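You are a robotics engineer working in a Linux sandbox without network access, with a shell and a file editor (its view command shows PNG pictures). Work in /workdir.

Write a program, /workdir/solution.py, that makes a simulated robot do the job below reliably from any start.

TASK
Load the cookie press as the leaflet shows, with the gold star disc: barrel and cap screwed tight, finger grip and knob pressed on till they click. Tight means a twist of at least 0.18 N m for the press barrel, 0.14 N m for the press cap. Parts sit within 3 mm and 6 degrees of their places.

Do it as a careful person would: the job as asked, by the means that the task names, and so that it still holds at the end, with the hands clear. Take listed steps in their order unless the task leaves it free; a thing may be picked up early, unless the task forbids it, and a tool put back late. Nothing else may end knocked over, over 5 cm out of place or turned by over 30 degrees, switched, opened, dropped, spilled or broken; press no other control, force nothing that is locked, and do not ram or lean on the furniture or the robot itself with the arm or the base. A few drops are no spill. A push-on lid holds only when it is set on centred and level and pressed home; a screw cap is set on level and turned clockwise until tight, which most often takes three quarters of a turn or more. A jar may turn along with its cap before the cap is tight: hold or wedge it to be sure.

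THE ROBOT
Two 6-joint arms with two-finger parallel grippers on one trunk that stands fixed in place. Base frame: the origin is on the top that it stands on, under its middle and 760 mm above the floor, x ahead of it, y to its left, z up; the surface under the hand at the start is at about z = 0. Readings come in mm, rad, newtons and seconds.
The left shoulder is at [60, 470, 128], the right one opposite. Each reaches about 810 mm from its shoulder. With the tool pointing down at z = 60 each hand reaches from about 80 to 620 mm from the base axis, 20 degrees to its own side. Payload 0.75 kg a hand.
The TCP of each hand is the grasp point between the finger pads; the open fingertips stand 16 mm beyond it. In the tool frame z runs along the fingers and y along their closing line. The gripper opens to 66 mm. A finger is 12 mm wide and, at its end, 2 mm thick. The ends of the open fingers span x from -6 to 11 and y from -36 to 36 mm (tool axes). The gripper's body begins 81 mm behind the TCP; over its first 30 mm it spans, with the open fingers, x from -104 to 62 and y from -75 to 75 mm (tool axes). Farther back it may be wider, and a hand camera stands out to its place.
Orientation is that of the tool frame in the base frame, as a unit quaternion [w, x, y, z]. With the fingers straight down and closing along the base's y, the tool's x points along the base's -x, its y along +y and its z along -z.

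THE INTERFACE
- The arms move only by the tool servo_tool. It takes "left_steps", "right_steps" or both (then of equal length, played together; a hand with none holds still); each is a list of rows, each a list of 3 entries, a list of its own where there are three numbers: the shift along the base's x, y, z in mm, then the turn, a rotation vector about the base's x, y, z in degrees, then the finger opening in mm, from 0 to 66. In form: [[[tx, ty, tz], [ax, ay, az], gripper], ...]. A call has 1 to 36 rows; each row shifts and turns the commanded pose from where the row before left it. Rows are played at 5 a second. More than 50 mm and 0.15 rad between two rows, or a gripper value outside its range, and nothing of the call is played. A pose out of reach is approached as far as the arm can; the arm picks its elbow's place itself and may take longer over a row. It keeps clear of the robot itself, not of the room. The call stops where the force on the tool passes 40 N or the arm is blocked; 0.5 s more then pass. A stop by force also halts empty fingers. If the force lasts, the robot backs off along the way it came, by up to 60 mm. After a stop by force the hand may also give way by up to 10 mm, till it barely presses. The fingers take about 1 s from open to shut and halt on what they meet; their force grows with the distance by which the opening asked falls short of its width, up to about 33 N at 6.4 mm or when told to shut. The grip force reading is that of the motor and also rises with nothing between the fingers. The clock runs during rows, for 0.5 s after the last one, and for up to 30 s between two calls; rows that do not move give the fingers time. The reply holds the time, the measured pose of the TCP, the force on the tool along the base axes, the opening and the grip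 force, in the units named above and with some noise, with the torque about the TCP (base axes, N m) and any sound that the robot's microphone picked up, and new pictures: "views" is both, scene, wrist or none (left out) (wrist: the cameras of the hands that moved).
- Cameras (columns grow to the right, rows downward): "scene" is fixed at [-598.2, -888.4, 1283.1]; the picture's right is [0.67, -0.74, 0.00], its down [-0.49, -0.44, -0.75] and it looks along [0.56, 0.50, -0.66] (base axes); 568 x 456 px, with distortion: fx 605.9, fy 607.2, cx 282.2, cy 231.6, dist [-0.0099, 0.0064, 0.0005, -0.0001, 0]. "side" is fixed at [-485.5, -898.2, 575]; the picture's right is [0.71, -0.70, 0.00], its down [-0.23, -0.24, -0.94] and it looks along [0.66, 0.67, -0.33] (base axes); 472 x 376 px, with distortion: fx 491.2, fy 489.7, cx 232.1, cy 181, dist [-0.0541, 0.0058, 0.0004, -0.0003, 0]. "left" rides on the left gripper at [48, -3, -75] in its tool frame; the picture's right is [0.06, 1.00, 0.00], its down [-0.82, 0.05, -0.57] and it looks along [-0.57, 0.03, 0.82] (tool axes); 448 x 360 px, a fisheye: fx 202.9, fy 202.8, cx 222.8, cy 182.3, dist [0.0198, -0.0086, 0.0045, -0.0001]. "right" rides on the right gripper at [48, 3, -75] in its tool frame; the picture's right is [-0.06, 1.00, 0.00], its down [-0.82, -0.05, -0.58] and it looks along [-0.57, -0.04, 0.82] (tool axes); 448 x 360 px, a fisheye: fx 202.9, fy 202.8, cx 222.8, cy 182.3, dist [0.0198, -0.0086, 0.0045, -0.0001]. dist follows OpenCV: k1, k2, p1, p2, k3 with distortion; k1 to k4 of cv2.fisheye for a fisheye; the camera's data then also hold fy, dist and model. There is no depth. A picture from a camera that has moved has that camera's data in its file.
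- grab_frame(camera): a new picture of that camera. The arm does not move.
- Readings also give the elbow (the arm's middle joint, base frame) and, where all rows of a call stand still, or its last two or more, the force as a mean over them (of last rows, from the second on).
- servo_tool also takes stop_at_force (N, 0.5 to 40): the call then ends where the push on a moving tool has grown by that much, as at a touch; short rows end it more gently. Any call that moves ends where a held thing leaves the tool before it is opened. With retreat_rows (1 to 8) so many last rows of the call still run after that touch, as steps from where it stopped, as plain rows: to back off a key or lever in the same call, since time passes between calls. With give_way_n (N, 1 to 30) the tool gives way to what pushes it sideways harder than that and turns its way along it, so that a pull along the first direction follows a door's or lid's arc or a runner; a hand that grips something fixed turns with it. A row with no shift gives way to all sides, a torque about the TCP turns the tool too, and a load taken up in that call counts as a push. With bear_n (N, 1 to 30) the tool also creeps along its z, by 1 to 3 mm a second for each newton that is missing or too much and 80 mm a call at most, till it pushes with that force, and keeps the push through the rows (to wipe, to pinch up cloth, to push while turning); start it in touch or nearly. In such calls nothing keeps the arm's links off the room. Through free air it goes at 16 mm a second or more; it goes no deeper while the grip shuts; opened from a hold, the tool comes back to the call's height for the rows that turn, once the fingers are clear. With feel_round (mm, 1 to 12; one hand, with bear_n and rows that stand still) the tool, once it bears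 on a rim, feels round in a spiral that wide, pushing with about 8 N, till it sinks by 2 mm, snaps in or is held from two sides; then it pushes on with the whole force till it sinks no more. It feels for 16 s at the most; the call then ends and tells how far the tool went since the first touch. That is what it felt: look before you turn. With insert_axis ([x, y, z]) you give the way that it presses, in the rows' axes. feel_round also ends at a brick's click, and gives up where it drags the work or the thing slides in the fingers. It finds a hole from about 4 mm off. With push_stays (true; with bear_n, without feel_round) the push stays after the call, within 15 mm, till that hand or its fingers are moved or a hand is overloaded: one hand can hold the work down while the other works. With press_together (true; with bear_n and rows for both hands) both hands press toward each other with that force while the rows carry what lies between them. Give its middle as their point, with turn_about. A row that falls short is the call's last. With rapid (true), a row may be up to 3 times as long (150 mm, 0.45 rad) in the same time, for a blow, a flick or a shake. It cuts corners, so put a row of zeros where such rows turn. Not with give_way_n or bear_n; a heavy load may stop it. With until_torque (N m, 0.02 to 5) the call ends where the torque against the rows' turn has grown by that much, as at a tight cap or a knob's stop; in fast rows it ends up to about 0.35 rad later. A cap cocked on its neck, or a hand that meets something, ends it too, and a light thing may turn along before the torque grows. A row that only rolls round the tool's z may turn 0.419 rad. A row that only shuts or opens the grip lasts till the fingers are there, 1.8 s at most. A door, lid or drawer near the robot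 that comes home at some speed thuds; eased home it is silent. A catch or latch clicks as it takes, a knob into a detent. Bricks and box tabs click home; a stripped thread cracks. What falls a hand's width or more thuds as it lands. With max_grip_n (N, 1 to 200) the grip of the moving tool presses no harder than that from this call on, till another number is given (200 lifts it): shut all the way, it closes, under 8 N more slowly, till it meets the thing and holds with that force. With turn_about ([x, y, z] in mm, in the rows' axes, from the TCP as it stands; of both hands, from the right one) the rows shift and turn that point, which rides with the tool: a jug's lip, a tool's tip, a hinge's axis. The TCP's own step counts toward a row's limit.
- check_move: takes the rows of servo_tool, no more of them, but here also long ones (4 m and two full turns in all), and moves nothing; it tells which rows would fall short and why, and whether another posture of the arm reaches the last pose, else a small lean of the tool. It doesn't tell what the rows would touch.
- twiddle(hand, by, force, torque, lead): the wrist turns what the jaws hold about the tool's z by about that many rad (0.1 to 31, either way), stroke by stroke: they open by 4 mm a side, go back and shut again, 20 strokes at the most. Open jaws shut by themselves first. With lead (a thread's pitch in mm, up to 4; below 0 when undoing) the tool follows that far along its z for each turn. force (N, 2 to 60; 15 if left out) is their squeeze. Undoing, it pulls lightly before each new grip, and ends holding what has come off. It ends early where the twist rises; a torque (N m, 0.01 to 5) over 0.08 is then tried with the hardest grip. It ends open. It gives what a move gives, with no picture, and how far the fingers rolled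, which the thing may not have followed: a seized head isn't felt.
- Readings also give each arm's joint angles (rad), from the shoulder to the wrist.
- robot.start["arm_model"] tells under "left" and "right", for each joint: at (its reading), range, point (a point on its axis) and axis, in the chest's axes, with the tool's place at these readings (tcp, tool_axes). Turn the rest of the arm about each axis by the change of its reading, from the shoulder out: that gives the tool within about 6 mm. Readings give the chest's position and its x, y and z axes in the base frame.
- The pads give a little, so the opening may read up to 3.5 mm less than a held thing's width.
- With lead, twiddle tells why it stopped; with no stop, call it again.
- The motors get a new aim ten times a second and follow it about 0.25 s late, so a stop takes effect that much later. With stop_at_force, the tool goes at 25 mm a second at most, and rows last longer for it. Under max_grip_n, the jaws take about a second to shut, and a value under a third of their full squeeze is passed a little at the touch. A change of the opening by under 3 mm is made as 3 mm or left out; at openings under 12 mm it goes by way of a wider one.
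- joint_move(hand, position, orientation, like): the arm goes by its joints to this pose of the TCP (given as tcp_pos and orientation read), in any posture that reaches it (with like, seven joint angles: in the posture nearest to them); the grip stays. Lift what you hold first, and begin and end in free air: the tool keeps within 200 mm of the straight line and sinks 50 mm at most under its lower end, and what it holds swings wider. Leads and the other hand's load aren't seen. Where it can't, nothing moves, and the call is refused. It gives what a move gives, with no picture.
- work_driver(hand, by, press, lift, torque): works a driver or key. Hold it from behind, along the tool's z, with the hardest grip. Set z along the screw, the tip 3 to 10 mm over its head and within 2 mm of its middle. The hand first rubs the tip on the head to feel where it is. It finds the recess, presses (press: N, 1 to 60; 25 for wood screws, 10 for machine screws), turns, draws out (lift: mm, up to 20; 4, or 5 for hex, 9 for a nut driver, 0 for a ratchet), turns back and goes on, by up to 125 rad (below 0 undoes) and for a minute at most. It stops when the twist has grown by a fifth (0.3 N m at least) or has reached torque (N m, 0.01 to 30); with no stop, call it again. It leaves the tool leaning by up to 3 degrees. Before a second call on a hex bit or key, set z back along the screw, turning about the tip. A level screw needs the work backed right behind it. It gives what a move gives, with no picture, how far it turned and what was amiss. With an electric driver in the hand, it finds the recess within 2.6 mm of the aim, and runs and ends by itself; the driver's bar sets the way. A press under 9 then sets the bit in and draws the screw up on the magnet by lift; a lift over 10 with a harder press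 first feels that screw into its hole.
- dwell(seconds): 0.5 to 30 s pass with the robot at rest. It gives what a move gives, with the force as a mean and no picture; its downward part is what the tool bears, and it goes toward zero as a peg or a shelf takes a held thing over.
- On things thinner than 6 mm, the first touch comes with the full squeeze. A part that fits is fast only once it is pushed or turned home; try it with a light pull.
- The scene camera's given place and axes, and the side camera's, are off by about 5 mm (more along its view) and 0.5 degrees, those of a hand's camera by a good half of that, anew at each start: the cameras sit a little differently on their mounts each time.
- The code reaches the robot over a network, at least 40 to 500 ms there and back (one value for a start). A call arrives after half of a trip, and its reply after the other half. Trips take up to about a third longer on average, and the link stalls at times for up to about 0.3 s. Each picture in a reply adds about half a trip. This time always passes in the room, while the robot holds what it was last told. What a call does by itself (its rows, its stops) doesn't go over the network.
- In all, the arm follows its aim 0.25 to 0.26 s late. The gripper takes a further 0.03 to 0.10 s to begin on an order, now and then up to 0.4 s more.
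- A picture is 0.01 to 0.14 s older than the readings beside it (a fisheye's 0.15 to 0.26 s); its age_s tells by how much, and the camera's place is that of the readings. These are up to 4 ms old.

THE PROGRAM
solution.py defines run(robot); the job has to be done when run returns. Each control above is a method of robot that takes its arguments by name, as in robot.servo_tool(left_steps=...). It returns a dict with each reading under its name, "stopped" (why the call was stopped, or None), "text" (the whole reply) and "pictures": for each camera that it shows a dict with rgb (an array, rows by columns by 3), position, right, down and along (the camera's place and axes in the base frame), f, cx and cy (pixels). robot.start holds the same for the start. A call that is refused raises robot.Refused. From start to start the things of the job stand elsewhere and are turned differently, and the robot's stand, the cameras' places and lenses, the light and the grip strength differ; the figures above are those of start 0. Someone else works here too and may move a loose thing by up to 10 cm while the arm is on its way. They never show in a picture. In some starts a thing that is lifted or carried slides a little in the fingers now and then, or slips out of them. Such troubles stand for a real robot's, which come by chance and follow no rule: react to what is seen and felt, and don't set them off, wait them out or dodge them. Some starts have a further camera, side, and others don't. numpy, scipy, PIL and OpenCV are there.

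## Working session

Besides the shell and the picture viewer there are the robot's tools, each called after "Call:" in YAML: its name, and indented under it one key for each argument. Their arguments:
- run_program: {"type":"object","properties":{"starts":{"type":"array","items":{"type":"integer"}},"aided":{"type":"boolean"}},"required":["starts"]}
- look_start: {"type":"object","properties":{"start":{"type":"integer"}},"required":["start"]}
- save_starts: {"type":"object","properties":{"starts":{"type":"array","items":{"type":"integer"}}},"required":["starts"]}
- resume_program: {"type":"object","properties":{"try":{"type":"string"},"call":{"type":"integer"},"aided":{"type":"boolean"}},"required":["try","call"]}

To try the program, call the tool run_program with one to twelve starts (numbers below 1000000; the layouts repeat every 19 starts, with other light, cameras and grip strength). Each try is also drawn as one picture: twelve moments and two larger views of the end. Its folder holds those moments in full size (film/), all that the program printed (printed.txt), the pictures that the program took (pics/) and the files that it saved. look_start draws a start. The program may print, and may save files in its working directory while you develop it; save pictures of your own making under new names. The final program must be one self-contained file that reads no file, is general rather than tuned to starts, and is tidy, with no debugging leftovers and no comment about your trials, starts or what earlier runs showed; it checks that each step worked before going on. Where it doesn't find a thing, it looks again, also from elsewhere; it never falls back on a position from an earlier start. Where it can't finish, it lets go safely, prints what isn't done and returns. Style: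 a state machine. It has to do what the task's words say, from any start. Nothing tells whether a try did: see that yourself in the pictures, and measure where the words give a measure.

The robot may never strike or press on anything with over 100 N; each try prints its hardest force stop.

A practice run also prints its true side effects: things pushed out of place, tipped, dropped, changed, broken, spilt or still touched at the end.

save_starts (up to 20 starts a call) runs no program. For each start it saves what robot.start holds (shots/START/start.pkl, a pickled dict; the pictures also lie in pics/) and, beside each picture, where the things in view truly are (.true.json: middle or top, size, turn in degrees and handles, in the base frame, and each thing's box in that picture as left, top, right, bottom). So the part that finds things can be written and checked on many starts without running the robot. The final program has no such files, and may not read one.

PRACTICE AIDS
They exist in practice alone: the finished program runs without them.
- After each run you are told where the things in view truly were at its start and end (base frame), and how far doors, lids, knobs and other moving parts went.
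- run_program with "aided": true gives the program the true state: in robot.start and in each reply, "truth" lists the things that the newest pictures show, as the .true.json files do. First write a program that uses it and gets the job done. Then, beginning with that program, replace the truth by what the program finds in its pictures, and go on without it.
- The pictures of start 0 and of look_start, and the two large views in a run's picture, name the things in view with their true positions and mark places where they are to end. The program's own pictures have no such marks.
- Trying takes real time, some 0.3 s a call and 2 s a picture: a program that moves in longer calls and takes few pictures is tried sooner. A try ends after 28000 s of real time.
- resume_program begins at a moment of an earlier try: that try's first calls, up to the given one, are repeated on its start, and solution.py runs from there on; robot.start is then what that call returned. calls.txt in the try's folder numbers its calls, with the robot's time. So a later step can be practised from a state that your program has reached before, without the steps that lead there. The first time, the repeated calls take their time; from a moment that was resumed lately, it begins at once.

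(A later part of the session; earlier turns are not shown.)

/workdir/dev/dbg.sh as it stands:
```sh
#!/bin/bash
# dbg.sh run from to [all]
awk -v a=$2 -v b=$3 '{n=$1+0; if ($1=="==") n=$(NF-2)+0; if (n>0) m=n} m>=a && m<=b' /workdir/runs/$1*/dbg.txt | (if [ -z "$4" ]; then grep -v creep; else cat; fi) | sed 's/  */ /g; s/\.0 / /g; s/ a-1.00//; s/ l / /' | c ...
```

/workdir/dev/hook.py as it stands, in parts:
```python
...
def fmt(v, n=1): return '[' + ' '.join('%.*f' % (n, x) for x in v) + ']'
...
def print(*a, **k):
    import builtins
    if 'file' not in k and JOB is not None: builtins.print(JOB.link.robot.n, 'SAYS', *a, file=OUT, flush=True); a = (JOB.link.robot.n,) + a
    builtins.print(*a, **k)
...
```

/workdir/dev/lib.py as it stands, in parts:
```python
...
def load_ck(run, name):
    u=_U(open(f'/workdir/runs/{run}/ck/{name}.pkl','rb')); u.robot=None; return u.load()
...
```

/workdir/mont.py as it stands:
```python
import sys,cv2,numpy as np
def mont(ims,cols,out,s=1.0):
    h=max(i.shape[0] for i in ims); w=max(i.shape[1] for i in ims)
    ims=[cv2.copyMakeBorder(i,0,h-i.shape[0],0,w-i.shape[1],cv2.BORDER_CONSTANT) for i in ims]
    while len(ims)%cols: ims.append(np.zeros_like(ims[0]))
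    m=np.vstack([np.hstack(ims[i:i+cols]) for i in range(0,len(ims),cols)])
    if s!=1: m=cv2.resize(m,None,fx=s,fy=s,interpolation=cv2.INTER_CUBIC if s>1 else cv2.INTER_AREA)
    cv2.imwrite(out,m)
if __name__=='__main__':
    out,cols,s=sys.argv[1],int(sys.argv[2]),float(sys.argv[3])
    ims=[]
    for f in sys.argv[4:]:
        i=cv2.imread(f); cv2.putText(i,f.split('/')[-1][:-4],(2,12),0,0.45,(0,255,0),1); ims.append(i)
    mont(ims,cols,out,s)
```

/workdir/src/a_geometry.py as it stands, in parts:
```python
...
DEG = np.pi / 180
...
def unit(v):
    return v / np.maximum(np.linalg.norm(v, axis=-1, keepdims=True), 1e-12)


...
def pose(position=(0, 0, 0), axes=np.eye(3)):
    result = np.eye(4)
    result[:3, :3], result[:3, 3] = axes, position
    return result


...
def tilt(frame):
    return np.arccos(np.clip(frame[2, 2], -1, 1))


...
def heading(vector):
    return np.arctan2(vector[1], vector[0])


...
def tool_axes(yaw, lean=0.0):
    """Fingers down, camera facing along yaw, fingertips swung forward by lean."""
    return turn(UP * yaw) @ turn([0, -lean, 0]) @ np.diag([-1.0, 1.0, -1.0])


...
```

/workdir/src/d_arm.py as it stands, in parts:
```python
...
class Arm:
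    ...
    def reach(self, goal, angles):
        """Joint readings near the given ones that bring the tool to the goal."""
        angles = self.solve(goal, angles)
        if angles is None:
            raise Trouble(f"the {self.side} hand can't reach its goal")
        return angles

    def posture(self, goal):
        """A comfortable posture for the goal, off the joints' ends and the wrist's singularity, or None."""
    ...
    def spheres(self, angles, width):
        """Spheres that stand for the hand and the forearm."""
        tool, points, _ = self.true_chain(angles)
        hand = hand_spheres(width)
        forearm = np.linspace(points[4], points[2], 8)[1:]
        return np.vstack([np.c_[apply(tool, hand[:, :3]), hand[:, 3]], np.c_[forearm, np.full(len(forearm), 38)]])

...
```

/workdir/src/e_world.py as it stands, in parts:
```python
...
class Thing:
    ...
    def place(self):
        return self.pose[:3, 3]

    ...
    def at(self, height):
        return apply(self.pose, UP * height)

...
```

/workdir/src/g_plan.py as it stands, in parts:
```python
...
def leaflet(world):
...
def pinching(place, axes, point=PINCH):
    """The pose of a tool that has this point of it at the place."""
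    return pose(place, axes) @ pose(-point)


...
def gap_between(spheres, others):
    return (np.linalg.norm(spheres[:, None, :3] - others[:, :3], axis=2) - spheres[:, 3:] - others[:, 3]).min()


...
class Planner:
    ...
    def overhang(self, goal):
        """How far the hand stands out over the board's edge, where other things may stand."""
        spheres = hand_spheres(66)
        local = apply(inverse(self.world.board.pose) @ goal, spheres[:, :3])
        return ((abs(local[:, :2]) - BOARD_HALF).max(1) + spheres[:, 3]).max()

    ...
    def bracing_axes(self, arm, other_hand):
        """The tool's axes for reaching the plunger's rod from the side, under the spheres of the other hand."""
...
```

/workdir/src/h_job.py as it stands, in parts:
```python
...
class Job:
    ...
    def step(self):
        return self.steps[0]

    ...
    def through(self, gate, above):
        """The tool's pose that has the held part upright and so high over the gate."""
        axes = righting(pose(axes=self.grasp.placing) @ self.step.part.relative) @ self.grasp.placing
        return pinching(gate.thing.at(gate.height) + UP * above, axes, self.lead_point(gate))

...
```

```bash
cd /workdir; dev/dbg.sh 024_start108 975 1140
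```

```text
975 look knob [194.8 -47.5 12.1] t0.1 a0.94 (true [195 -44 12] y75 t0) plunger [213.1 115.7 103.7] t0.1 (true [212 119 104] y-87 t0) rel [1.2 -0.1 32.2 0.8 0.1]
976 glide [195 -48 68] [0.5 -1.6 6.4] yaw -72 lean 1 F [0.6 -1.8 -2.5] Tz 0.01 w 34.3 
977 look knob [194.3 -45.6 35.6] t0.5 a1.00 (true [194 -42 35] y75 t1) plunger [213.1 115.7 103.7] t0.1 (true [212 119 104] y-87 t0) rel [1.2 -0 32.2 0.9 0.1]
== CARRY knob t 1498 call 977 cpu 285
978 glide [195 -47 88] [0.3 -0.6 -0.3] yaw -72 lean 1 F [0.2 -0.7 -2.5] Tz 0.01 w 34.3 
978 SAYS INJECT knob
979 grip 66 force 0 F [0.9 -1.7 -3.3] Tz 0.01 w 66 
980 glide [194 -48 155] [-0.2 1.6 -6.2] yaw -72 lean 2 F [-2.3 9.5 -3.0] Tz 0.01 w 66 
981 grip 0 force 26.1 F [1.1 -4.7 2.1] Tz -0.01 w 0 
981 SAYS Setback: the knob fell out of the fingers.
== RECOVER knob t 1504 call 981 cpu 285
982 grip 0 force 26.1 F [0.6 -5.1 2.3] Tz 0.03 w 0 
983 grip 66 force 0 F [0 -1.4 0.6] Tz 0.00 w 66 
984 glide [195 -49 191] [-0 0.5 -1.0] yaw -72 lean 1 F [-2 7.8 -2.1] Tz -0.02 w 66 
985 grip 66 force 0 F [-1.2 7.3 -3.5] Tz -0.01 w 66 
== SURVEY knob t 1510 call 985 cpu 285
987 look 
989 look 
991 look 
993 look knob [183.4 -59 21.6] t68 a0.91 (true [170 -51 -1] y35 t67) 
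996 look 
== PLAN knob t 1534 call 996 cpu 296
== PICK knob t 1546 call 998 cpu 321
999 r grip 60 force 0.1 F [0.2 0 -0.3] Tz 0.02 w 60 
1001 look knob [183.6 -59 21.6] t68 a0.95 (true [170 -51 -1] y35 t67) 
1002 r glide [167 -52 74] [-0 -1.4 -0.5] yaw -18 lean 0 F [-0.3 -0.4 1.7] Tz -0.01 w 60 
1003 look knob [183.6 -59 21.6] t68 a0.97 (true [170 -51 -1] y35 t67) 
1010 look knob [183.7 -59 21.6] t68 a0.92 (true [170 -51 -1] y35 t67) 
1011 r grip 0 200 force 33.1 F [-0.9 -2.3 1.2] Tz -0.01 w 34.3 
1012 look knob [183.3 -60.4 21.5] t67.4 a0.83 (true [170 -53 -1] y31 t66) plunger [213.1 115.7 103.7] t0.1 (true [212 119 104] y-87 t0) rel [-17.7 -0.2 18.8 52.9 0.4]
1013 r glide [166 -55 65] [0.6 0.7 4.9] yaw -18 lean 0 F [0.8 0.2 -4.0] Tz 0.01 w 34.3 
1014 look knob [182.8 -60.8 46.3] t66.8 a0.89 (true [169 -53 24] y31 t66) plunger [213.1 115.7 103.7] t0.1 (true [212 119 104] y-87 t0) rel [-17.7 -0 19.1 52.7 -0.0]
== STAND knob t 1588 call 1014 cpu 323
1016 look knob [226.3 -44.6 53.1] t66.5 a0.92 (true [212 -46 31] y66 t66) plunger [213.1 115.7 103.7] t0.1 (true [212 119 104] y-87 t0) rel [-17.6 0.1 19.2 52.5 -0.2]
1018 look knob [266.8 -29.1 51.2] t66.1 a0.92 (true [258 -37 29] y102 t66) plunger [213.1 115.7 103.7] t0.1 (true [212 119 104] y-87 t0) rel [-17.6 0.1 19.3 52.4 -0.4]
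1031 r grip 60 force 0.2 F [0.3 0 2.4] Tz 0.08 w 60.2 
== RECOVER knob t 1608 call 1031 cpu 324
1032 r grip 60 force 0.1 F [0.2 0.7 0.9] Tz 0.01 w 60.2 
1033 r glide [256 -40 201] [-1.8 -3.9 -1.4] yaw 54 lean 0 F [-2.5 -6 -2.7] Tz 0.03 w 60.2 
1034 r grip 66 force 0.1 F [-3.9 -5.6 -2.5] Tz 0.00 w 66 
== SURVEY knob t 1618 call 1035 cpu 325
1037 look 
1039 look 
1041 look 
1043 look knob [265.4 -29.1 21.6] t68 (true [257 -37 -1] y101 t66) 
1046 look 
== PLAN knob t 1640 call 1046 cpu 336
== PICK knob t 1651 call 1048 cpu 359
1049 r grip 60 force 0 F [2.9 0.9 1.3] Tz -0.01 w 60 
1051 look knob [265.2 -28.7 21.6] t68 a0.95 (true [257 -37 -1] y101 t66) 
1052 r glide [254 -47 75] [-1.6 -1.3 -2.2] yaw 58 lean 28 F [-0.2 -0.2 1.0] Tz -0.02 w 60 
1053 look knob [265.2 -28.9 21.6] t68 a0.97 (true [257 -37 -1] y101 t66) 
1065 look knob [265.4 -29 21.6] t68 a0.97 (true [257 -37 -1] y101 t66) 
1066 r grip 0 200 force 33.4 F [-0.2 -0.5 1.9] Tz -0.01 w 34.3 
1067 look knob [265.2 -28.8 21.5] t67.8 a0.92 (true [257 -37 -1] y102 t66) plunger [213 115.8 103.7] t0.1 (true [212 119 104] y-87 t0) rel [-10.4 -1 28.2 36.6 2.9]
1068 r glide [254 -48 68] [-0.9 1 3.8] yaw 59 lean 28 F [0 1.2 -4.1] Tz 0.04 w 34.3 
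1069 look knob [266.3 -30.1 47.5] t67.1 a0.91 (true [258 -38 25] y101 t65) plunger [213 115.8 103.7] t0.1 (true [212 119 104] y-87 t0) rel [-10.3 -1.1 28.2 36.5 3.0]
== STAND knob t 1696 call 1069 cpu 361
1071 look knob [196.2 -45.6 42.1] t0.4 a1.00 (true [195 -43 41] y46 t1) plunger [213 115.8 103.7] t0.1 (true [212 119 104] y-87 t0) rel [-10.2 -1 28.2 36.3 3.0]
1084 r grip 60 force 0.1 F [-2.5 -1.3 1.8] Tz 0.04 w 60.2 
== RECOVER knob t 1714 call 1084 cpu 362
1085 r grip 60 force 0 F [-0.2 -2.9 2.1] Tz 0.05 w 60.2 
1086 r glide [205 -42 144] [-0.4 -0.8 6.2] yaw 28 lean 40 F [2.4 3.2 -1.5] Tz -0.09 w 60.2 
1087 r grip 66 force 0 F [-0.1 -0.2 -3.2] Tz -0.09 w 66 
== SURVEY knob t 1724 call 1088 cpu 362
1090 look 
1092 look 
1094 look 
1096 look knob [195.5 -48 12.0] t0 a0.90 (true [196 -45 12] y48 t0) 
1099 look 
== PLAN knob t 1747 call 1099 cpu 374
== PICK knob t 1747 call 1099 cpu 376
1101 look knob [195.6 -48.3 12.0] t0 a0.89 (true [196 -45 12] y48 t0) 
1102 glide [196 -51 68] [1 -0.5 0.4] yaw -72 lean 0 F [-0.3 -1.1 1.8] Tz 0.00 w 66 
1103 look knob [195.6 -48.4 12.0] t0 a0.92 (true [196 -45 12] y48 t0) 
1110 look knob [195.5 -48.3 12.0] t0 a0.86 (true [196 -45 12] y48 t0) 
1111 grip 0 200 force 33 F [0 0.3 2.2] Tz 0.03 w 34.3 
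1112 look knob [195.7 -48.8 12.0] t0.1 a0.90 (true [195 -45 12] y48 t0) plunger [213.1 115.8 103.7] t0.1 (true [212 119 104] y-87 t0) rel [2.1 0 33 0.3 -0.1]
1113 glide [194 -50 68] [2.2 -1.4 6.9] yaw -72 lean 0 F [0.7 -0.6 -3.9] Tz 0.00 w 34.3 
1114 look knob [193.5 -47 35.0] t0.9 a0.96 (true [193 -43 34] y48 t1) plunger [213.1 115.8 103.7] t0.1 (true [212 119 104] y-87 t0) rel [2.1 0 33 0.4 -0.0]
== CARRY knob t 1766 call 1114 cpu 377
1115 glide [194 -51 200] [-0.2 1.5 -5.3] yaw -72 lean 1 F [-1.7 8.2 -3.2] Tz 0.00 w 34.3 
1116 look knob [193.9 -49 166.7] t0.3 a1.00 (true [194 -46 167] y48 t0) plunger [213.1 115.8 103.7] t0.1 (true [212 119 104] y-87 t0) rel [2.1 0 33 0.6 -0.1]
1118 look knob [199 7.1 187.7] t0.3 a1.00 (true [199 11 188] y52 t1) plunger [213.1 115.8 103.7] t0.1 (true [212 119 104] y-87 t0) rel [2.1 0.1 33 0.6 -0.1]
1120 look knob [206.9 62.2 218.6] t0.9 a1.00 (true [206 66 218] y57 t1) plunger [213.1 115.7 103.7] t0.1 a0.70 (true [212 119 104] y-87 t0) rel [2 0 32.9 0.8 -0.1]
1122 look knob [212 116.2 243.3] t0.8 a0.92 (true [210 120 243] y60 t0) plunger [213.1 115.8 103.7] t0.1 a0.68 (true [212 119 104] y-87 t0) rel [2 0 32.8 0.9 -0.1]
1123 look knob [212 116.2 243.3] t0.9 a0.92 (true [211 120 243] y61 t0) plunger [213.3 115.4 103.7] t0.1 a0.48 (true [212 119 104] y-87 t0) rel [2 0 32.8 1 -0.1]
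== FIT knob t 1775 call 1123 cpu 379
1124 r grip 40 force 0.1 F [2.3 0.3 0.3] Tz 0.00 w 40.1 
1124 SAYS Setback: the right hand can't reach its goal.
== RECOVER knob t 1778 call 1124 cpu 379
1125 r grip 40 force 0.1 F [1.9 0.6 0.2] Tz -0.02 w 40.1 
1126 r grip 66 force 0.1 F [1.3 0.4 -1.5] Tz 0.00 w 66 
1127 grip 0 force 32.4 F [2.5 -5 2.0] Tz 0.01 w 34.3 
1128 look knob [212.2 116.6 243.1] t1 a0.94 (true [211 120 243] y61 t0) plunger [212.5 115.9 104.3] t1.4 a0.52 (true [212 119 104] y-87 t0) rel [2 -0 32.8 1.1 -0.0]
== STAND knob t 1782 call 1128 cpu 379
1130 look knob [206 78.3 242.0] t0.3 a1.00 (true [205 81 241] y55 t1) plunger [212.7 115.4 103.8] t0.4 a0.59 (true [212 119 104] y-87 t0) rel [1.9 -0 32.7 1.3 0.1]
1132 look knob [193.6 34.4 243.5] t0.4 a0.90 (true [193 38 243] y48 t1) plunger [212.7 115.5 103.2] t0.2 a0.72 (true [212 119 104] y-87 t0) rel [1.9 -0 32.7 1.4 0.0]
1134 look knob [196.1 14.8 195.0] t0.4 a1.00 (true [196 18 194] y49 t1) plunger [212.9 115.5 103.1] t0.2 a0.92 (true [212 119 104] y-87 t0) rel [1.9 -0 32.6 1.5 0.1]
1136 look knob [194.3 -3.7 142.7] t1 a1.00 (true [194 0 142] y48 t1) plunger [212.8 115.4 103.1] t0.2 (true [212 119 104] y-87 t0) rel [1.9 -0 32.6 1.7 0.1]
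1138 look knob [194.6 -26.3 89.9] t0.4 a1.00 (true [194 -23 89] y48 t1) plunger [212.8 115.4 103.1] t0.2 (true [212 119 104] y-87 t0) rel [1.8 -0.1 32.6 1.9 0.2]
1140 look knob [196.5 -46.8 43.0] t0.8 a1.00 (true [196 -43 42] y48 t1) plunger [212.8 115.4 103.1] t0.2 (true [212 119 104] y-87 t0) rel [1.8 -0.1 32.5 2.1 0.3]
```

```bash
cd /workdir/dev; cat lib.py | head -60; ls ../runs/024_start108/ck | sort -n | sed -n '60,110p' | tr '\n' ' '; cat sim.py
```

```text
import glob, pickle, sys
sys.path.insert(0, '/workdir')
exec(''.join(open(f).read() for f in sorted(glob.glob('/workdir/src/*.py'))))
np.set_printoptions(suppress=True, linewidth=220, precision=2)
def getlog(run): return pickle.load(open(f'/workdir/runs/{run}/log.pkl', 'rb'))
class Stub:
    def __init__(s, start): s.start = start
def plot(panels, out, w=1600, h=170):
    ims=[]
    for ys in panels:
        im=np.full((h,w,3),255,'u1'); lo=min(np.min(y) for y in ys); hi=max(np.max(y) for y in ys)+1e-9
        for y,c in zip(ys,[(200,0,0),(0,0,220),(0,150,0),(0,0,0)]):
            P=np.c_[np.linspace(50,w-5,len(y)),h-6-(np.array(y)-lo)/(hi-lo)*(h-12)].astype('i4'); cv2.polylines(im,[P],False,c,1,cv2.LINE_AA)
            for p in P: cv2.circle(im,tuple(p),2,c,-1)
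        cv2.putText(im,'%.3g'%hi,(0,12),0,.45,(0,0,0)); cv2.putText(im,'%.3g'%lo,(0,h-4),0,.45,(0,0,0)); im[-1]=128; ims.append(im)
    cv2.imwrite(out,np.vstack(ims))
NAMES={'baking board':'board','cookie press foot':'foot','star disc':'star','clover disc':'clover','press barrel':'barrel','dough log':'dough','press plunger':'plunger','press cap':'cap','finger grip':'grip','plunger knob':'knob'}
def truthof(log):
    T={}
    for n,k,r in log:
        for t in r.get('truth',[]):
            if t['name'] in NAMES: T.setdefault(NAMES[t['name']],t)
    return T
def setup(log):
    link=Link(Stub(log[0][2])); b=Belief(); link.arms=[Arm(link,s,b) for s in('left','right')]; return link,World(link,b)
def pictures(log,link):
    for n,k,r in log[1:]:
        if 'left_tcp_pos' in r:
            link.reading=r
            for a in link.arms: a.update()
        if n=='grab_frame':
            d=r['pictures'][k['camera']]; p=Picture(d); p.rgb=d['rgb']; yield p,link.arms[k['camera']=='right']
def overlay(w,p,arm,s=2):
    p.mask_fingers(arm.camera_in_tool,arm.width); rgb=(255*(p.rgb[...,::-1]/255.)**.8); rgb[~p.clear]=rgb[~p.clear]*.7+[60,0,0]
    im=cv2.resize(rgb.astype('u1'),None,fx=s,fy=s,interpolation=cv2.INTER_CUBIC); C=inverse(arm.camera)
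    pts=[w.outline(t,p,arm)[:,:3] for t in [w.board]+w.parts if t.known]+[apply(arm.pose,finger_outline(sd,arm.width)[:,:3]) for sd in(-1,1)]
    for u in p.project(apply(C,np.vstack(pts))): cv2.circle(im,tuple(np.round(((u+.5)*s-.5)*16).astype(int)),12,(0,255,0),-1,cv2.LINE_AA,4)
    return im
from mont import mont
def put_truth(w,T,sig=3):
    b=T['board']; B=pose([b['centre'][0],b['centre'][1],0],turn(UP*b['yaw']*DEG)); M=w.board.pose
    if abs(wrapped(difference(M,B)[5]))>2: B=B@pose(axes=turn(UP*np.pi))
    for k,t in T.items():
        if k!='board': th=getattr(w,k); th.put(M@inverse(B)@pose([t['centre'][0],t['centre'][1],th.rest],turn(UP*t['yaw']*DEG)),spread(sig,.1,.05,2*(k=='grip')))
def joint_log(log, side='left'):
    link,w=setup(log); a=link.arms[side=='right']; cmd=a.chain(a.angles)[0]; aim=a.angles.copy(); out=[]
    for i,(n,k,r) in enumerate(log):
        if n!='servo_tool': continue
        link.reading=r; a.update()
        if side+'_steps' not in k: continue
        for sh,tu,g in k[side+'_steps']:
            cmd=pose(cmd[:3,3]+sh,turn(np.array(tu)*DEG)@cmd[:3,:3]); aim=a.solve(cmd,aim,a.chain)
        J=a.jacobian(a.angles); J[:3]/=1000
        tau=J.T@np.r_[r[side+'_ft_force'],r[side+'_wrist_torque']]
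        out.append((i,aim.copy(),a.angles.copy(),tau,len(k[side+'_steps'])))
    return out
exec(open('/workdir/dev/hook.py').read())
Dev = Job
def load_ck(run, name):
    u=_U(open(f'/workdir/runs/{run}/ck/{name}.pkl','rb')); u.robot=None; return u.load()
699_PICK.pkl 702_RECOVER.pkl 706_SURVEY.pkl 718_PLAN.pkl 720_PICK.pkl 738_STAND.pkl 754_RECOVER.pkl 758_SURVEY.pkl 769_PLAN.pkl 771_PICK.pkl 788_STAND.pkl 808_RECOVER.pkl 811_SURVEY.pkl 822_PICK.pkl 822_PLAN.pkl 836_CARRY.pkl 840_RECOVER.pkl 844_SURVEY.pkl 855_PLAN.pkl 858_PICK.pkl 874_STAND.pkl 891_RECOVER.pkl 896_SURVEY.pkl 907_PLAN.pkl 909_PICK.pkl 927_STAND.pkl 945_RECOVER.pkl 949_SURVEY.pkl 960_PICK.pkl 960_PLAN.pkl 977_CARRY.pkl 981_RECOVER.pkl 985_SURVEY.pkl 996_PLAN.pkl 998_PICK.pkl 1014_STAND.pkl 1031_RECOVER.pkl 1035_SURVEY.pkl 1046_PLAN.pkl 1048_PICK.pkl 1069_STAND.pkl 1084_RECOVER.pkl 1088_SURVEY.pkl 1099_PICK.pkl 1099_PLAN.pkl 1114_CARRY.pkl 1123_FIT.pkl 1124_RECOVER.pkl 1128_STAND.pkl 1150_RECOVER.pkl 1153_SURVEY.pkl import os,sys,collections,pickle,glob,time
import t32, lib
from lib import *
from t32 import job_of
if not os.path.exists('/workdir/dev/lay.pkl'):
    LAY={}
    for f in sorted(glob.glob('/workdir/runs/019*/log.pkl')+glob.glob('/workdir/runs/021*/log.pkl')):
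        s=int(f.split('start')[1].split('/')[0])%19; T=truthof(pickle.load(open(f,'rb')))
        if len(T)==10: LAY[s]=T
    print('from runs',sorted(LAY))
    for s in range(19):
        if s not in LAY: LAY[s]=t32.truth(s)
    pickle.dump(LAY,open('/workdir/dev/lay.pkl','wb'))
LAY=pickle.load(open('/workdir/dev/lay.pkl','rb')); t32.truth=lambda s: LAY[s]
S=dict(J=None,least=99,travel=False)
def terms(P,arm,angles):
    sp=arm.spheres(angles,arm.width)
    if arm.held is not None: sp=np.vstack([sp, skin(arm.held.shape, arm.true_chain(angles)[0] @ arm.held.relative)])
    per={KEY[p.name]:P.clearance(sp,[q for q in P.world.parts if q is not p]) for p in P.world.known_parts if p is not arm.held}
    k=min(per,key=per.get)
    return '%s %.0f elbow %.0f ground %.0f'%(k,per[k],P.elbow_room(arm,sp),(sp[:,2]-sp[:,3]).min()-BOARD_TOP)
def follow(s,path):
    if S['travel']:
        r=[S['J'].planner.room(s,a) for a in path]; S['least']=min([S['least']]+r)
        if min(r)<8: i=int(np.argmin(r)); OUT.append('{%s %d/%d %s at %s}'%(s.side,i,len(r),terms(S['J'].planner,s,path[i]),fmt(s.true_chain(path[i])[0][:3,3],0)))
    s.angles=path[-1]
Arm.follow=follow; Arm.play=lambda *a,**k:None
def grip(s,o,f=None):
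    J=S['J']; s.link.reading[s.side+'_gripper_width']=o or (9 if J.bracing and s is J.right else J.grasp.hold.width)
Arm.grip=grip
Arm.creep=lambda s,g,p: setattr(s,'angles',s.reach(g,s.angles))
Job.look=lambda s,arm: {p:1 for p in s.world.parts}
def sink(s,over,point,end,*a):
    s.arm.angles=s.arm.reach(over(max(end,-14 if s.step.ending is not State.DROP else -99)),s.arm.angles); return False
Job.sink=sink
_t=Job.travel
def travel(s,*a):
    S['travel']=True
    try: _t(s,*a)
    finally: S['travel']=False
Job.travel=travel
Job.survey=lambda s: State.PLAN
def stroke(s): s.arm.angles=s.arm.angles.copy(); s.arm.angles[5]=R.uniform(-2.6,2.6); return True
Job.turn_stroke=stroke; Job.ease_off=lambda s:None
_p=Job.press
def press(s): s.link.heard='snap'; return _p(s)
Job.press=press
_c=Job.check
def check(s):
    s.seat(s.step.seat,spread(0)); n=s.step.part.name[:4]; r=_c(s); OUT.append('%s:%.0f/r%.0f'%(n,s.grasp.cost,S['least'])); S['least']=99; return r
Job.check=check
_pl=Job.plan
def plan(s):
    if s.steps and s.step.part is S.get('victim'):
        p=S.pop('victim'); p=s.world.foot if R.random()<float(os.environ.get('FOOT',.15)) else p
        for _ in range(200):
            a=R.uniform(0,6.3); P=shifted(p.pose,R.uniform(60,100)*np.array([np.cos(a),np.sin(a),0]))@pose(axes=turn(UP*R.uniform(-.5,.5)))
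            loc=apply(inverse(s.world.board.pose),P[:3,3])[:2]
            if s.planner.clearance(skin(p.shape,P),[p]+(s.world.press if p is s.world.foot else []))>8 and (abs(loc)<BOARD_HALF-20).all():
                if p.shape is DISC: P[2,3]=12
                p.put(P,spread(0)); OUT.append('MOVE %s %s'%(p.name,fmt(P[:2,3],0))); break
    if s.steps and s.step.part is S.get('drop'):
        p=S.pop('drop'); home=p.place
        for _ in range(200):
            a=R.uniform(0,6.3); spot=home+R.uniform(20,150 if p.shape is KNOB else 80)*np.array([np.cos(a),np.sin(a),0])
            out=(abs(apply(inverse(s.world.board.pose),spot)[:2])-BOARD_HALF).max(); spot[2]=12*(out<0)
            d=R.choice([d for x in p.rests for d in x.tilts][1:]); lay(p,spot,d,R.uniform(0,6.3))
            if s.planner.clearance(skin(p.shape,p.pose),[p])>0 and not -8<out<18 and out<90 and apart(spot,0)>75: OUT.append('DROP %s t%d out%d'%(fmt(spot[:2],0),d,out)); break
    return _pl(s)
Job.plan=plan
_s=Job.stand
def stand(s):
    OUT.append('STAND-'+s.arm.side); p=s.step.part; lose=p.lose; got=[]; p.lose=lambda:got.append(p.pose)
    try: r=_s(s)
    finally: del p.lose
    P=got[0]; t=tilt(P)/DEG; rest=min([d for x in p.rests for d in x.tilts],key=lambda d:abs(d-t)); OUT.append('t%.0f>%d@%s c%.0f'%(t,rest,fmt(s.grasp.spot[:2],0),s.grasp.cost))
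    lay(p,s.grasp.spot,rest,heading(P[:3,2]) if rest else heading(P[:3,0])); return r
def lay(p,spot,deg,yaw):
    A=turn(UP*yaw)@turn([0,deg*DEG,0]); p.put(pose(spot-underside(p.shape,pose(axes=A)),A),spread(0))
Job.stand=stand
lib.print=lambda *a,**k: OUT.append('<'+' '.join(a)+'>')
import builtins,traceback
_ti=Trouble.__init__
def ti(s,*a): _ti(s,*a); OUT.append("@"+">".join(f.name for f in traceback.extract_stack()[2:-1]))
Trouble.__init__=ti
_f=Planner.fetching_grasps
def fg(P,*a):
    g=list(_f(P,*a)); p=a[1].part; h=a[2]
    if os.environ.get('TAB') and cheapest(g).cost==np.inf and S['J'].setbacks<2:
      for arm in P.world.arms:
        for side in (-1,1):
            o=[]
            for lean in range(-60,70,15):
                G=pinching(p.at(h.height),tool_axes(heading(p.pose[:3,2]*side),lean*DEG)); q=arm.posture(G)
                if q is None: o.append('--'); continue
                sp=arm.spheres(q,h.opening); per={KEY[x.name]:P.clearance(sp,[r for r in P.world.parts if r is not x]) for x in P.world.known_parts if x is not p}; k=min(per,key=per.get)
                o.append('%s%.0f/%.0f'%(k[:2],per[k],P.cost(arm,G,60,[p],h.opening)))
            builtins.print(h.height,arm.side,side,*o)
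    OUT.append('fetch? '+' '.join('%s %.0f'%(a.side,cheapest(x for x in g if x.arm is a).cost) for a in P.world.arms)); return g
Planner.fetching_grasps=fg
_r=Planner.route
def route(P,arm,goal,l):
    try: return _r(P,arm,goal,l)
    except Trouble:
        if os.environ.get('WHY'):
            St=P.stops(arm,goal); builtins.print(len(St),'yaw %.0f lean %.0f'%(heading(-goal[:3,0])/DEG,180-tilt(goal)/DEG))
            for s in St[:2]: builtins.print('  ',fmt(s.place,0),fmt(s.angles,2),'room %.1f'%s.room,terms(P,arm,s.angles))
            for s in St[2:]: builtins.print('    ',fmt(s.place,0),'%.0f'%s.room,'from start %.0f to goal %.0f'%(P.hazard(arm,St[0],s),P.hazard(arm,s,St[1]))) if s.place[1]<St[1].place[1]+90 else None
            for l in (.1,.2,.3,.4,.5): a=St[1].angles-[0,l,0,0,0,0]; builtins.print(l,fmt(arm.true_chain(a)[0][:3,3],0),terms(P,arm,a))
            sys.exit()
        raise
Planner.route=route
for seed in range(*map(int,sys.argv[1:4])):
    R=np.random.default_rng(seed); J,T=job_of(seed%19); S['J']=J; OUT=[]; t0=time.time()
    if len(T)<10: continue
    for a in J.link.arms: a.anchored=True
    S['victim']=J.steps[R.integers(7)].part if seed>=19 else None
    if os.environ.get('DROP'):
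        S['victim']=None; S['drop']=getattr(J.world,os.environ['DROP'])
        while J.step.part is not S['drop']: J.seat(J.step.seat,spread(0)); J.steps.pop(0)
        del J.steps[1:]; J.left.angles=J.left.posture(J.over_board(150,10,300,-20))
    J.run(State.PLAN)
    builtins.print(seed,'%.0fs'%(time.time()-t0),*[o for i,o in enumerate(OUT) if o not in OUT[:i] and 'Not done' not in o],'LEFT %d'%len(J.steps) if J.steps else '',flush=True)
```

```bash
cd /workdir/dev; cat > t39.py <<'E'
from lib import *
J,st,T=load_ck(sys.argv[1],sys.argv[2])
left,right,P=J.left,J.right,J.planner
pressing = left.reach(J.through(J.step.gates[0], -12), left.angles)
other=left.spheres(pressing,left.width)
ax=P.bracing_axes(right,other); print('chosen yaw %.0f lean %.0f'%(heading(-ax[:,0])/DEG,180-tilt(pose(axes=ax))/DEG), 'left yaw %.0f'%(heading(-J.grasp.placing[:,0])/DEG))
for lean in (44,52,60,68,76):
  for yaw in range(30,160,8):
    axes=tool_axes(yaw*DEG,lean*DEG); o=[]
    for d in (0,30,80):
        back=-unit(axes[:,2]*[1,1,0])*d
        g=pinching(J.world.plunger.at(72)+back,axes,P.ROD_PINCH); a=right.posture(g)
        o.append('--' if a is None else '%s g%.0f o%.0f'%(fmt(a[2:5],2),gap_between(right.spheres(a,40),other),P.overhang(g)))
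    if o[0]!='--': print(lean,yaw,*o)
E
python3 t39.py 024_start108 1123_FIT
```

```text
chosen yaw 86 lean 68 left yaw -60
44 30 [1.05 -0.64 1.11] g-38 o57 [1.16 -0.67 1.11] g-25 o85 [1.31 -0.71 1.13] g1 o130
44 38 [1.15 -0.60 0.98] g-35 o48 [1.28 -0.64 0.97] g-24 o73 [1.45 -0.69 0.97] g-1 o115
44 46 [1.24 -0.53 0.85] g-38 o37 [1.37 -0.58 0.83] g-24 o60 [1.56 -0.65 0.83] g-2 o97
44 54 [1.30 -0.43 0.74] g-40 o23 [1.44 -0.48 0.71] g-24 o43 [1.65 -0.56 0.69] g-2 o76
44 62 [1.34 -0.28 0.66] g-40 o8 [1.49 -0.33 0.62] g-24 o25 [1.71 -0.40 0.57] g-1 o52
44 70 [1.36 -0.09 0.61] g-37 o-4 [1.52 -0.11 0.56] g-24 o9 [1.74 -0.15 0.49] g1 o31
44 78 [1.37 0.13 0.60] g-33 o-12 [1.52 0.14 0.55] g-22 o-3 [1.75 0.17 0.48] g6 o12
44 86 [1.35 0.34 0.64] g-29 o-21 [1.50 0.38 0.59] g-22 o-17 [1.72 0.45 0.54] g-2 o-9
44 94 [1.31 0.50 0.72] g-26 o-31 [1.46 0.55 0.68] g-20 o-31 [1.67 0.63 0.65] g-11 o-9
44 102 [1.26 0.61 0.82] g-26 o-37 [1.40 0.66 0.79] g-21 o-41 [1.59 0.74 0.78] g-18 o-10
44 110 [1.18 0.69 0.94] g-25 o-44 [1.31 0.73 0.92] g-22 o-44 [1.49 0.79 0.93] g-19 o-16
44 118 [1.08 0.74 1.07] g-25 o-42 [1.20 0.77 1.07] g-22 o-31 [1.35 0.81 1.08] g-20 o-11
44 126 [0.96 0.77 1.21] g-25 o-33 [1.06 0.79 1.22] g-21 o-18 [1.19 0.82 1.24] g-18 o8
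44 134 [0.79 0.79 1.37] g-25 o-18 [0.88 0.80 1.38] g-22 o1 [0.97 0.82 1.41] g-20 o33
44 142 [0.54 0.81 1.55] g-26 o-4 [0.61 0.81 1.57] g-19 o18 [0.67 0.82 1.61] g-15 o55
52 30 [1.17 -0.84 1.02] g-38 o74 [1.27 -0.86 1.04] g-19 o102 [1.40 -0.89 1.08] g20 o147
52 38 [1.28 -0.82 0.87] g-35 o64 [1.39 -0.86 0.88] g-21 o89 [1.55 -0.91 0.92] g18 o131
52 46 [1.37 -0.77 0.72] g-38 o51 [1.49 -0.83 0.72] g-21 o74 [1.67 -0.91 0.75] g17 o112
52 54 [1.44 -0.68 0.58] g-38 o36 [1.57 -0.76 0.57] g-20 o56 [1.76 -0.86 0.58] g17 o89
52 62 [1.48 -0.51 0.46] g-36 o19 [1.62 -0.59 0.43] g-21 o35 [1.83 -0.73 0.41] g18 o62
52 70 [1.51 -0.20 0.38] g-31 o0 [1.65 -0.26 0.33] g-19 o13 [1.86 -0.36 0.28] g20 o34
52 78 [1.51 0.20 0.37] g-26 o-9 [1.65 0.23 0.32] g-14 o-0 [1.87 0.30 0.26] g21 o14
52 86 [1.49 0.54 0.43] g-23 o-20 [1.63 0.62 0.40] g-16 o-15 [1.84 0.76 0.37] g10 o7
52 94 [1.45 0.75 0.54] g-22 o-31 [1.59 0.83 0.53] g-21 o-31 [1.78 0.95 0.53] g1 o10
52 102 [1.39 0.86 0.68] g-20 o-38 [1.52 0.92 0.68] g-23 o-41 [1.70 1.01 0.70] g-5 o8
52 110 [1.31 0.92 0.83] g-18 o-45 [1.43 0.96 0.83] g-21 o-41 [1.59 1.02 0.87] g-7 o2
52 118 [1.21 0.94 0.98] g-19 o-39 [1.31 0.97 0.99] g-22 o-27 [1.44 1.01 1.03] g-7 o-8
52 126 [1.08 0.95 1.14] g-18 o-24 [1.16 0.97 1.16] g-22 o-8 [1.27 0.99 1.20] g-6 o17
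52 134 [0.91 0.95 1.30] g-19 o-6 [0.98 0.96 1.33] g-22 o13 [1.05 0.97 1.38] g-6 o44
52 142 [0.69 0.95 1.48] g-21 o10 [0.73 0.96 1.51] g-22 o32 [0.76 0.96 1.57] g-2 o68
60 30 [1.27 -1.05 0.98] g-24 o89 [1.36 -1.07 1.01] g-3 o116 [1.47 -1.09 1.08] g40 o161
60 38 [1.39 -1.07 0.81] g-23 o77 [1.49 -1.11 0.84] g-5 o102 [1.63 -1.14 0.90] g38 o144
60 46 [1.48 -1.09 0.65] g-24 o63 [1.60 -1.14 0.67] g-6 o86 [1.76 -1.20 0.72] g37 o123
60 54 [1.55 -1.07 0.48] g-24 o46 [1.68 -1.16 0.49] g-5 o66 [1.86 -1.26 0.53] g37 o99
60 62 [1.60 -0.98 0.31] g-22 o27 [1.73 -1.12 0.31] g-5 o44 [1.93 -1.30 0.33] g37 o71
60 86 [1.61 1.03 0.27] g-12 o-19 [1.74 1.20 0.26] g-3 o-14 [1.94 1.41 0.28] g27 o22
60 94 [1.57 1.17 0.43] g-14 o-31 [1.70 1.26 0.44] g-7 o-24 [1.88 1.38 0.48] g19 o26
60 102 [1.51 1.19 0.60] g-15 o-38 [1.62 1.26 0.62] g-10 o-26 [1.79 1.33 0.67] g13 o24
60 110 [1.42 1.19 0.77] g-14 o-47 [1.53 1.23 0.79] g-10 o-31 [1.67 1.27 0.85] g11 o17
60 118 [1.31 1.16 0.93] g-15 o-36 [1.40 1.19 0.96] g-11 o-25 [1.52 1.21 1.03] g11 o6
60 126 [1.18 1.14 1.10] g-15 o-16 [1.25 1.15 1.13] g-10 o-0 [1.34 1.16 1.20] g12 o25
60 134 [1.01 1.12 1.27] g-14 o4 [1.06 1.12 1.30] g-11 o23 [1.12 1.12 1.37] g12 o54
60 142 [0.79 1.10 1.44] g-15 o21 [0.82 1.10 1.48] g-9 o43 [0.83 1.10 1.56] g15 o80
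60 150 [0.41 1.11 1.66] g-13 o36 -- --
68 30 [1.35 -1.27 0.98] g-13 o100 [1.43 -1.28 1.02] g16 o127 [1.54 -1.27 1.10] g59 o172
68 38 [1.47 -1.34 0.81] g-12 o87 [1.57 -1.36 0.85] g14 o113 [1.70 -1.37 0.93] g57 o155
68 46 [1.57 -1.43 0.64] g-13 o72 [1.68 -1.46 0.68] g13 o95 [1.83 -1.49 0.76] g56 o133
68 54 [1.65 -1.54 0.47] g-12 o54 [1.76 -1.60 0.51] g13 o74 [1.94 -1.65 0.58] g56 o107
68 62 [1.70 -1.73 0.30] g-10 o34 [1.82 -1.83 0.33] g14 o50 [2.01 -1.91 0.39] g57 o78
68 86 [1.71 1.92 0.25] g-2 o-18 [1.84 2.03 0.29] g12 o-13 --
68 94 [1.66 1.70 0.42] g-6 o-31 [1.78 1.76 0.46] g5 o-12 [1.96 1.82 0.52] g37 o38
68 102 [1.60 1.57 0.60] g-7 o-39 [1.71 1.61 0.63] g0 o-13 [1.87 1.64 0.71] g32 o36
68 110 [1.51 1.47 0.76] g-6 o-46 [1.60 1.50 0.80] g-0 o-19 [1.74 1.51 0.88] g31 o29
68 118 [1.39 1.40 0.93] g-7 o-32 [1.48 1.41 0.97] g-1 o-20 [1.59 1.41 1.05] g31 o18
68 126 [1.25 1.33 1.10] g-7 o-9 [1.32 1.34 1.14] g0 o6 [1.40 1.33 1.22] g31 o32
68 134 [1.09 1.28 1.26] g-7 o12 [1.13 1.28 1.31] g-1 o30 [1.18 1.27 1.39] g31 o62
68 142 [0.87 1.25 1.43] g-7 o30 [0.89 1.25 1.48] g2 o52 [0.88 1.24 1.56] g34 o89
68 150 [0.54 1.24 1.62] g-4 o47 [0.49 1.24 1.68] g8 o71 --
76 30 [1.41 -1.47 1.02] g2 o108 [1.49 -1.47 1.07] g32 o135 [1.58 -1.45 1.15] g65 o180
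76 38 [1.54 -1.59 0.86] g2 o95 [1.63 -1.59 0.91] g32 o120 [1.75 -1.57 1.00] g65 o162
76 46 [1.64 -1.73 0.71] g2 o79 [1.74 -1.74 0.76] g32 o102 [1.89 -1.73 0.85] g65 o140
76 54 [1.71 -1.94 0.56] g3 o60 [1.83 -1.96 0.61] g33 o80 [2.00 -1.95 0.69] g65 o113
76 102 [1.66 1.90 0.67] g9 o-35 [1.77 1.91 0.72] g17 o-5 [1.93 1.90 0.80] g52 o45
76 110 [1.57 1.73 0.82] g9 o-39 [1.66 1.74 0.87] g16 o-10 [1.80 1.72 0.96] g50 o38
76 118 [1.45 1.61 0.97] g9 o-29 [1.53 1.61 1.02] g16 o-17 [1.64 1.59 1.11] g50 o26
76 126 [1.31 1.52 1.13] g9 o-5 [1.37 1.51 1.18] g16 o11 [1.45 1.49 1.26] g50 o36
76 134 [1.14 1.45 1.28] g9 o17 [1.18 1.44 1.33] g16 o36 [1.22 1.41 1.42] g51 o67
76 142 [0.93 1.40 1.44] g10 o37 [0.94 1.39 1.49] g19 o59 [0.93 1.37 1.58] g54 o95
76 150 [0.62 1.38 1.61] g12 o54 [0.57 1.37 1.67] g24 o78 --
```

```bash
cd /workdir/dev; cat > t40.py <<'E'
from lib import *
import re
for d in sorted(glob.glob('/workdir/runs/02[1-4]*')):
    run=d.split('/')[-1]
    calls=re.findall(r'== FIT knob t \d+ call (\d+)',open(d+'/dbg.txt').read())
    for c in calls[:1]:
        try: J,st,T=load_ck(run,c+'_FIT')
        except Exception as e: continue
        left,right,P=J.left,J.right,J.planner
        J.steps=leaflet(J.world)[-1:]
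        pressing = left.reach(J.through(J.step.gates[0], -12), left.angles)
        other=left.spheres(pressing,left.width)
        axes=P.bracing_axes(right,other); o=[]
        for dd in (0,80):
            g=pinching(J.world.plunger.at(72)-unit(axes[:,2]*[1,1,0])*dd,axes,P.ROD_PINCH); a=right.posture(g)
            o.append('--' if a is None else '%s g%.0f o%.0f'%(fmt(a[2:5],2),gap_between(right.spheres(a,40),other),P.overhang(g)))
        L=J.grasp.placing
        print(run,int(run.split('start')[1])%19,fmt(J.world.foot.place[:2],0),'left %.0f/%.0f'%(heading(-L[:,0])/DEG,180-tilt(pose(axes=L))/DEG),'right %.0f/%.0f'%(heading(-axes[:,0])/DEG,180-tilt(pose(axes=axes))/DEG),*o)
E
OMP_NUM_THREADS=1 python3 t40.py; sed -n 1,174p ../src/b_shapes.py | sed -n '100,174p'
```

```text
023_start80 4 [195 116] left -60/20 right 118/68 [1.43 1.36 0.94] g23 o-28 [1.64 1.37 1.06] g78 o20
023_start82 6 [223 120] left -72/20 right 110/68 [1.48 1.47 0.77] g22 o-39 [1.72 1.51 0.89] g78 o21
023_start83 7 [193 21] left -72/0 right 142/68 [1.43 1.22 1.44] g-0 o41 [1.40 1.16 1.59] g46 o109
023_start84 8 [182 126] left -72/20 right 110/68 [1.54 1.51 0.71] g22 o-37 [1.79 1.56 0.83] g77 o38
023_start86 10 [187 91] left -72/10 right 126/68 [1.46 1.24 1.04] g13 o4 [1.60 1.22 1.17] g60 o52
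023_start87 11 [193 127] left -72/30 right 110/68 [1.52 1.43 0.71] g20 o-36 [1.78 1.48 0.82] g76 o26
023_start89 13 [211 106] left -60/20 right 118/68 [1.45 1.40 0.93] g22 o-37 [1.64 1.41 1.06] g78 o28
023_start92 16 [233 114] left -60/20 right 118/68 [1.33 1.37 0.99] g21 o-15 [1.53 1.38 1.11] g77 o30
023_start93 17 [188 58] left -72/40 right 110/68 [1.84 1.52 0.78] g23 o-31 [2.03 1.49 0.92] g78 o36
024_start100 5 [210 50] left -60/10 right 126/68 [1.60 1.37 1.13] g9 o12 [1.69 1.32 1.27] g56 o69
024_start104 9 [206 92] left -72/0 right 142/68 [1.02 1.18 1.42] g-1 o32 [1.02 1.16 1.56] g47 o97
024_start107 12 [191 86] left -72/10 right 142/68 [1.22 1.25 1.32] g12 o22 [1.23 1.21 1.46] g64 o82
024_start108 13 [213 115] left -60/0 right 86/68 [1.71 1.92 0.25] g-2 o-18 --
024_start111 16 [229 107] left -60/0 right 86/68 [1.72 1.86 0.30] g-3 o-16 [2.04 2.03 0.39] g44 o59
024_start113 18 [196 135] left -72/0 right 142/68 [0.84 1.18 1.39] g0 o26 [0.90 1.18 1.51] g46 o87
024_start95 0 [193 27] left -72/20 right 110/68 [1.90 1.61 0.80] g21 o-34 [2.07 1.56 0.95] g78 o17
024_start96 1 [209 76] left -60/10 right 134/68 [1.29 1.20 1.33] g9 o-7 [1.35 1.17 1.46] g57 o39
024_start98 3 [183 53] left -72/10 right 142/68 [1.32 1.17 1.37] g10 o29 [1.32 1.13 1.52] g62 o88
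            top = self.top_only or ((eye[:2] - corner) @ normal > 0) != (eye[2] > self.height)
            rest = np.r_[self.height * top, unit(run), 0, normal * 0.7, 0.7 if top else -0.7, 1]
            rows.append(np.c_[places, np.tile(rest, (count, 1))])
        return np.vstack(rows)


class Winged(Lathe):
    """A ring with two wings, the ends of a bar that lies flush with its top."""

    def __init__(self, bore, hub, height, bar):
        super().__init__([(bore, 0), (hub, 0), (hub, height), (bore, height)])
        self.hub, self.bar, self.lift = hub, bar, UP * (height - bar.height)
        self.radius, self.hull = bar.radius, np.array([(bar.radius, 0, height)])
        self.corners = np.vstack([self.corners, np.c_[bar.plan, np.full(len(bar.plan), height)]])

    def beyond_hub(self, points):
        return np.hypot(points[..., 0], points[..., 1]) > self.hub - 0.5

    def contains(self, points):
        return super().contains(points) | (self.bar.contains(points - self.lift) & self.beyond_hub(points))

    def outline(self, eye, step):
        ring, wings = super().outline(eye, step), placed(pose(self.lift), self.bar.outline(eye - self.lift, step))
        joined = self.bar.contains(ring[:, :3] - self.lift - UP)
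        return np.vstack([ring[~(joined & self.beyond_hub(ring))], wings[self.beyond_hub(wings)]])


BOARD_HALF = np.array([249.75, 129.5])
BOARD = Prism(point_symmetric(arc(BOARD_HALF - 14, 14, 0, 90 * DEG, 5),
                              arc((BOARD_HALF - 14) * [-1, 1], 14, 90 * DEG, np.pi, 5)), BOARD_TOP, top_only=True)
FOOT = Lathe([(31.5, 0), (33.8, 0), (29.5, 12.6), (29.3, 26.8), (26.3, 26.8), (26.3, 13.4), (21.7, 13.4), (21.7, 11.6),
              (26, 11.6)], creases=(3, 4), faint=(6, 7))
DISC = Lathe([(0, 0), (24.6, 0), (24.6, 1.8), (0, 1.8)])
DOUGH = Lathe([(0, 0), (18.2, 0), (21, 4), (21, 74), (18.2, 78), (0, 78)])
PLUNGER = Lathe([(0, 0), (21.8, 0), (22.4, 3.3), (22.4, 8.1), (5, 8.1), (5, 107.7), (0, 107.7)], creases=(5,))
BARREL = Lathe([(23.8, 0), (25.3, 0), (25.3, 115), (23.8, 115)], creases=(3,), faint=(0, 1))
CAP = Lathe([(0, 0), (29.1, 0), (29.1, 12.8), (26.8, 15.5), (11, 15.5), (11, 27.1), (10.2, 28), (6, 28), (6, 15),
             (0, 15)], creases=(7,))
GRIP = Winged(11.8, 16.3, 10.6, Prism(point_symmetric(arc((38.4, 0), 9.75, -90 * DEG, 90 * DEG, 7)), 4.5))
KNOB = Lathe([(0, 0), (10.3, 0), (10.6, 11.6), (17.2, 17), (17.8, 18.6), (17.8, 26.8), (16.8, 28.2), (9.9, 31.3),
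              (0, 32)])

# One finger as the hand's camera sees it, in the tool frame, with y counted from its pad.
FINGER = np.array([(20, 90, -75), (27, 32, -52), (16.88, 23.21, -30), (8.45, 0.29, 16.55), (-1.39, 0.03, 15.76),
                   (-25.46, 6.65, -50), (-32, 8, -80), (-32, 90, -90)])
PINCH = np.array([3.0, 0.0, 12.0])                # where the pads meet a part, near the fingertips
FINGERTIP = np.array([(8.45, 0, 16.6), (-1.4, 0, 16.0)])
FINGER_EDGES = ((2, 0.35, 0.95, 14), (3, 0.2, 0.8, 4), (4, 0.05, 0.85, 20))
FINGER_SPHERES = 10                               # so many of the hand's spheres, the first ones, are the fingers
TRUNK = np.array([(0, 0, 30, 50), (0, 0, 80, 35), (-10, 0, 130, 25), (-25, 0, 180, 25)])      # as spheres


def on_finger(points, side, width):
    return (points + [0, width / 2, 0]) * [1, side, 1]


def finger_outline(side, width):
    corners, rows = on_finger(FINGER, side, width), []
    for i, start, end, count in FINGER_EDGES:
        run = corners[i + 1] - corners[i]
        places = corners[i] + run * np.linspace(start, end, count)[:, None]
        rows.append(np.c_[places, np.tile(np.r_[unit(run), 0, 0, 0, 1], (count, 1))])
    return np.vstack(rows)


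def hand_spheres(width):
    """Spheres (centre and radius, in the tool frame) that stand for the hand."""
    finger = np.array([(3.5, 0, 11, 5.5), (2.5, 3, 2, 8), (1, 7, -12, 12), (-1, 13, -30, 18), (-2, 20, -56, 26)])
    fingers = [np.c_[on_finger(finger[:, :3], side, width), finger[:, 3]] for side in (-1, 1)]
    rail = [(x, y, -104, 25) for x in (-15, 15) for y in (-52, -26, 0, 26, 52)]
    mounts = [(x, y, z, 22) for x, z in ((-84, -108), (-58, -102), (-60, -135), (42, -92), (42, -120))
              for y in (-10, 10)]
    return np.vstack(fingers + [rail, mounts, [(0, 0, -145, 45), (0, 0, -195, 45)]])
```

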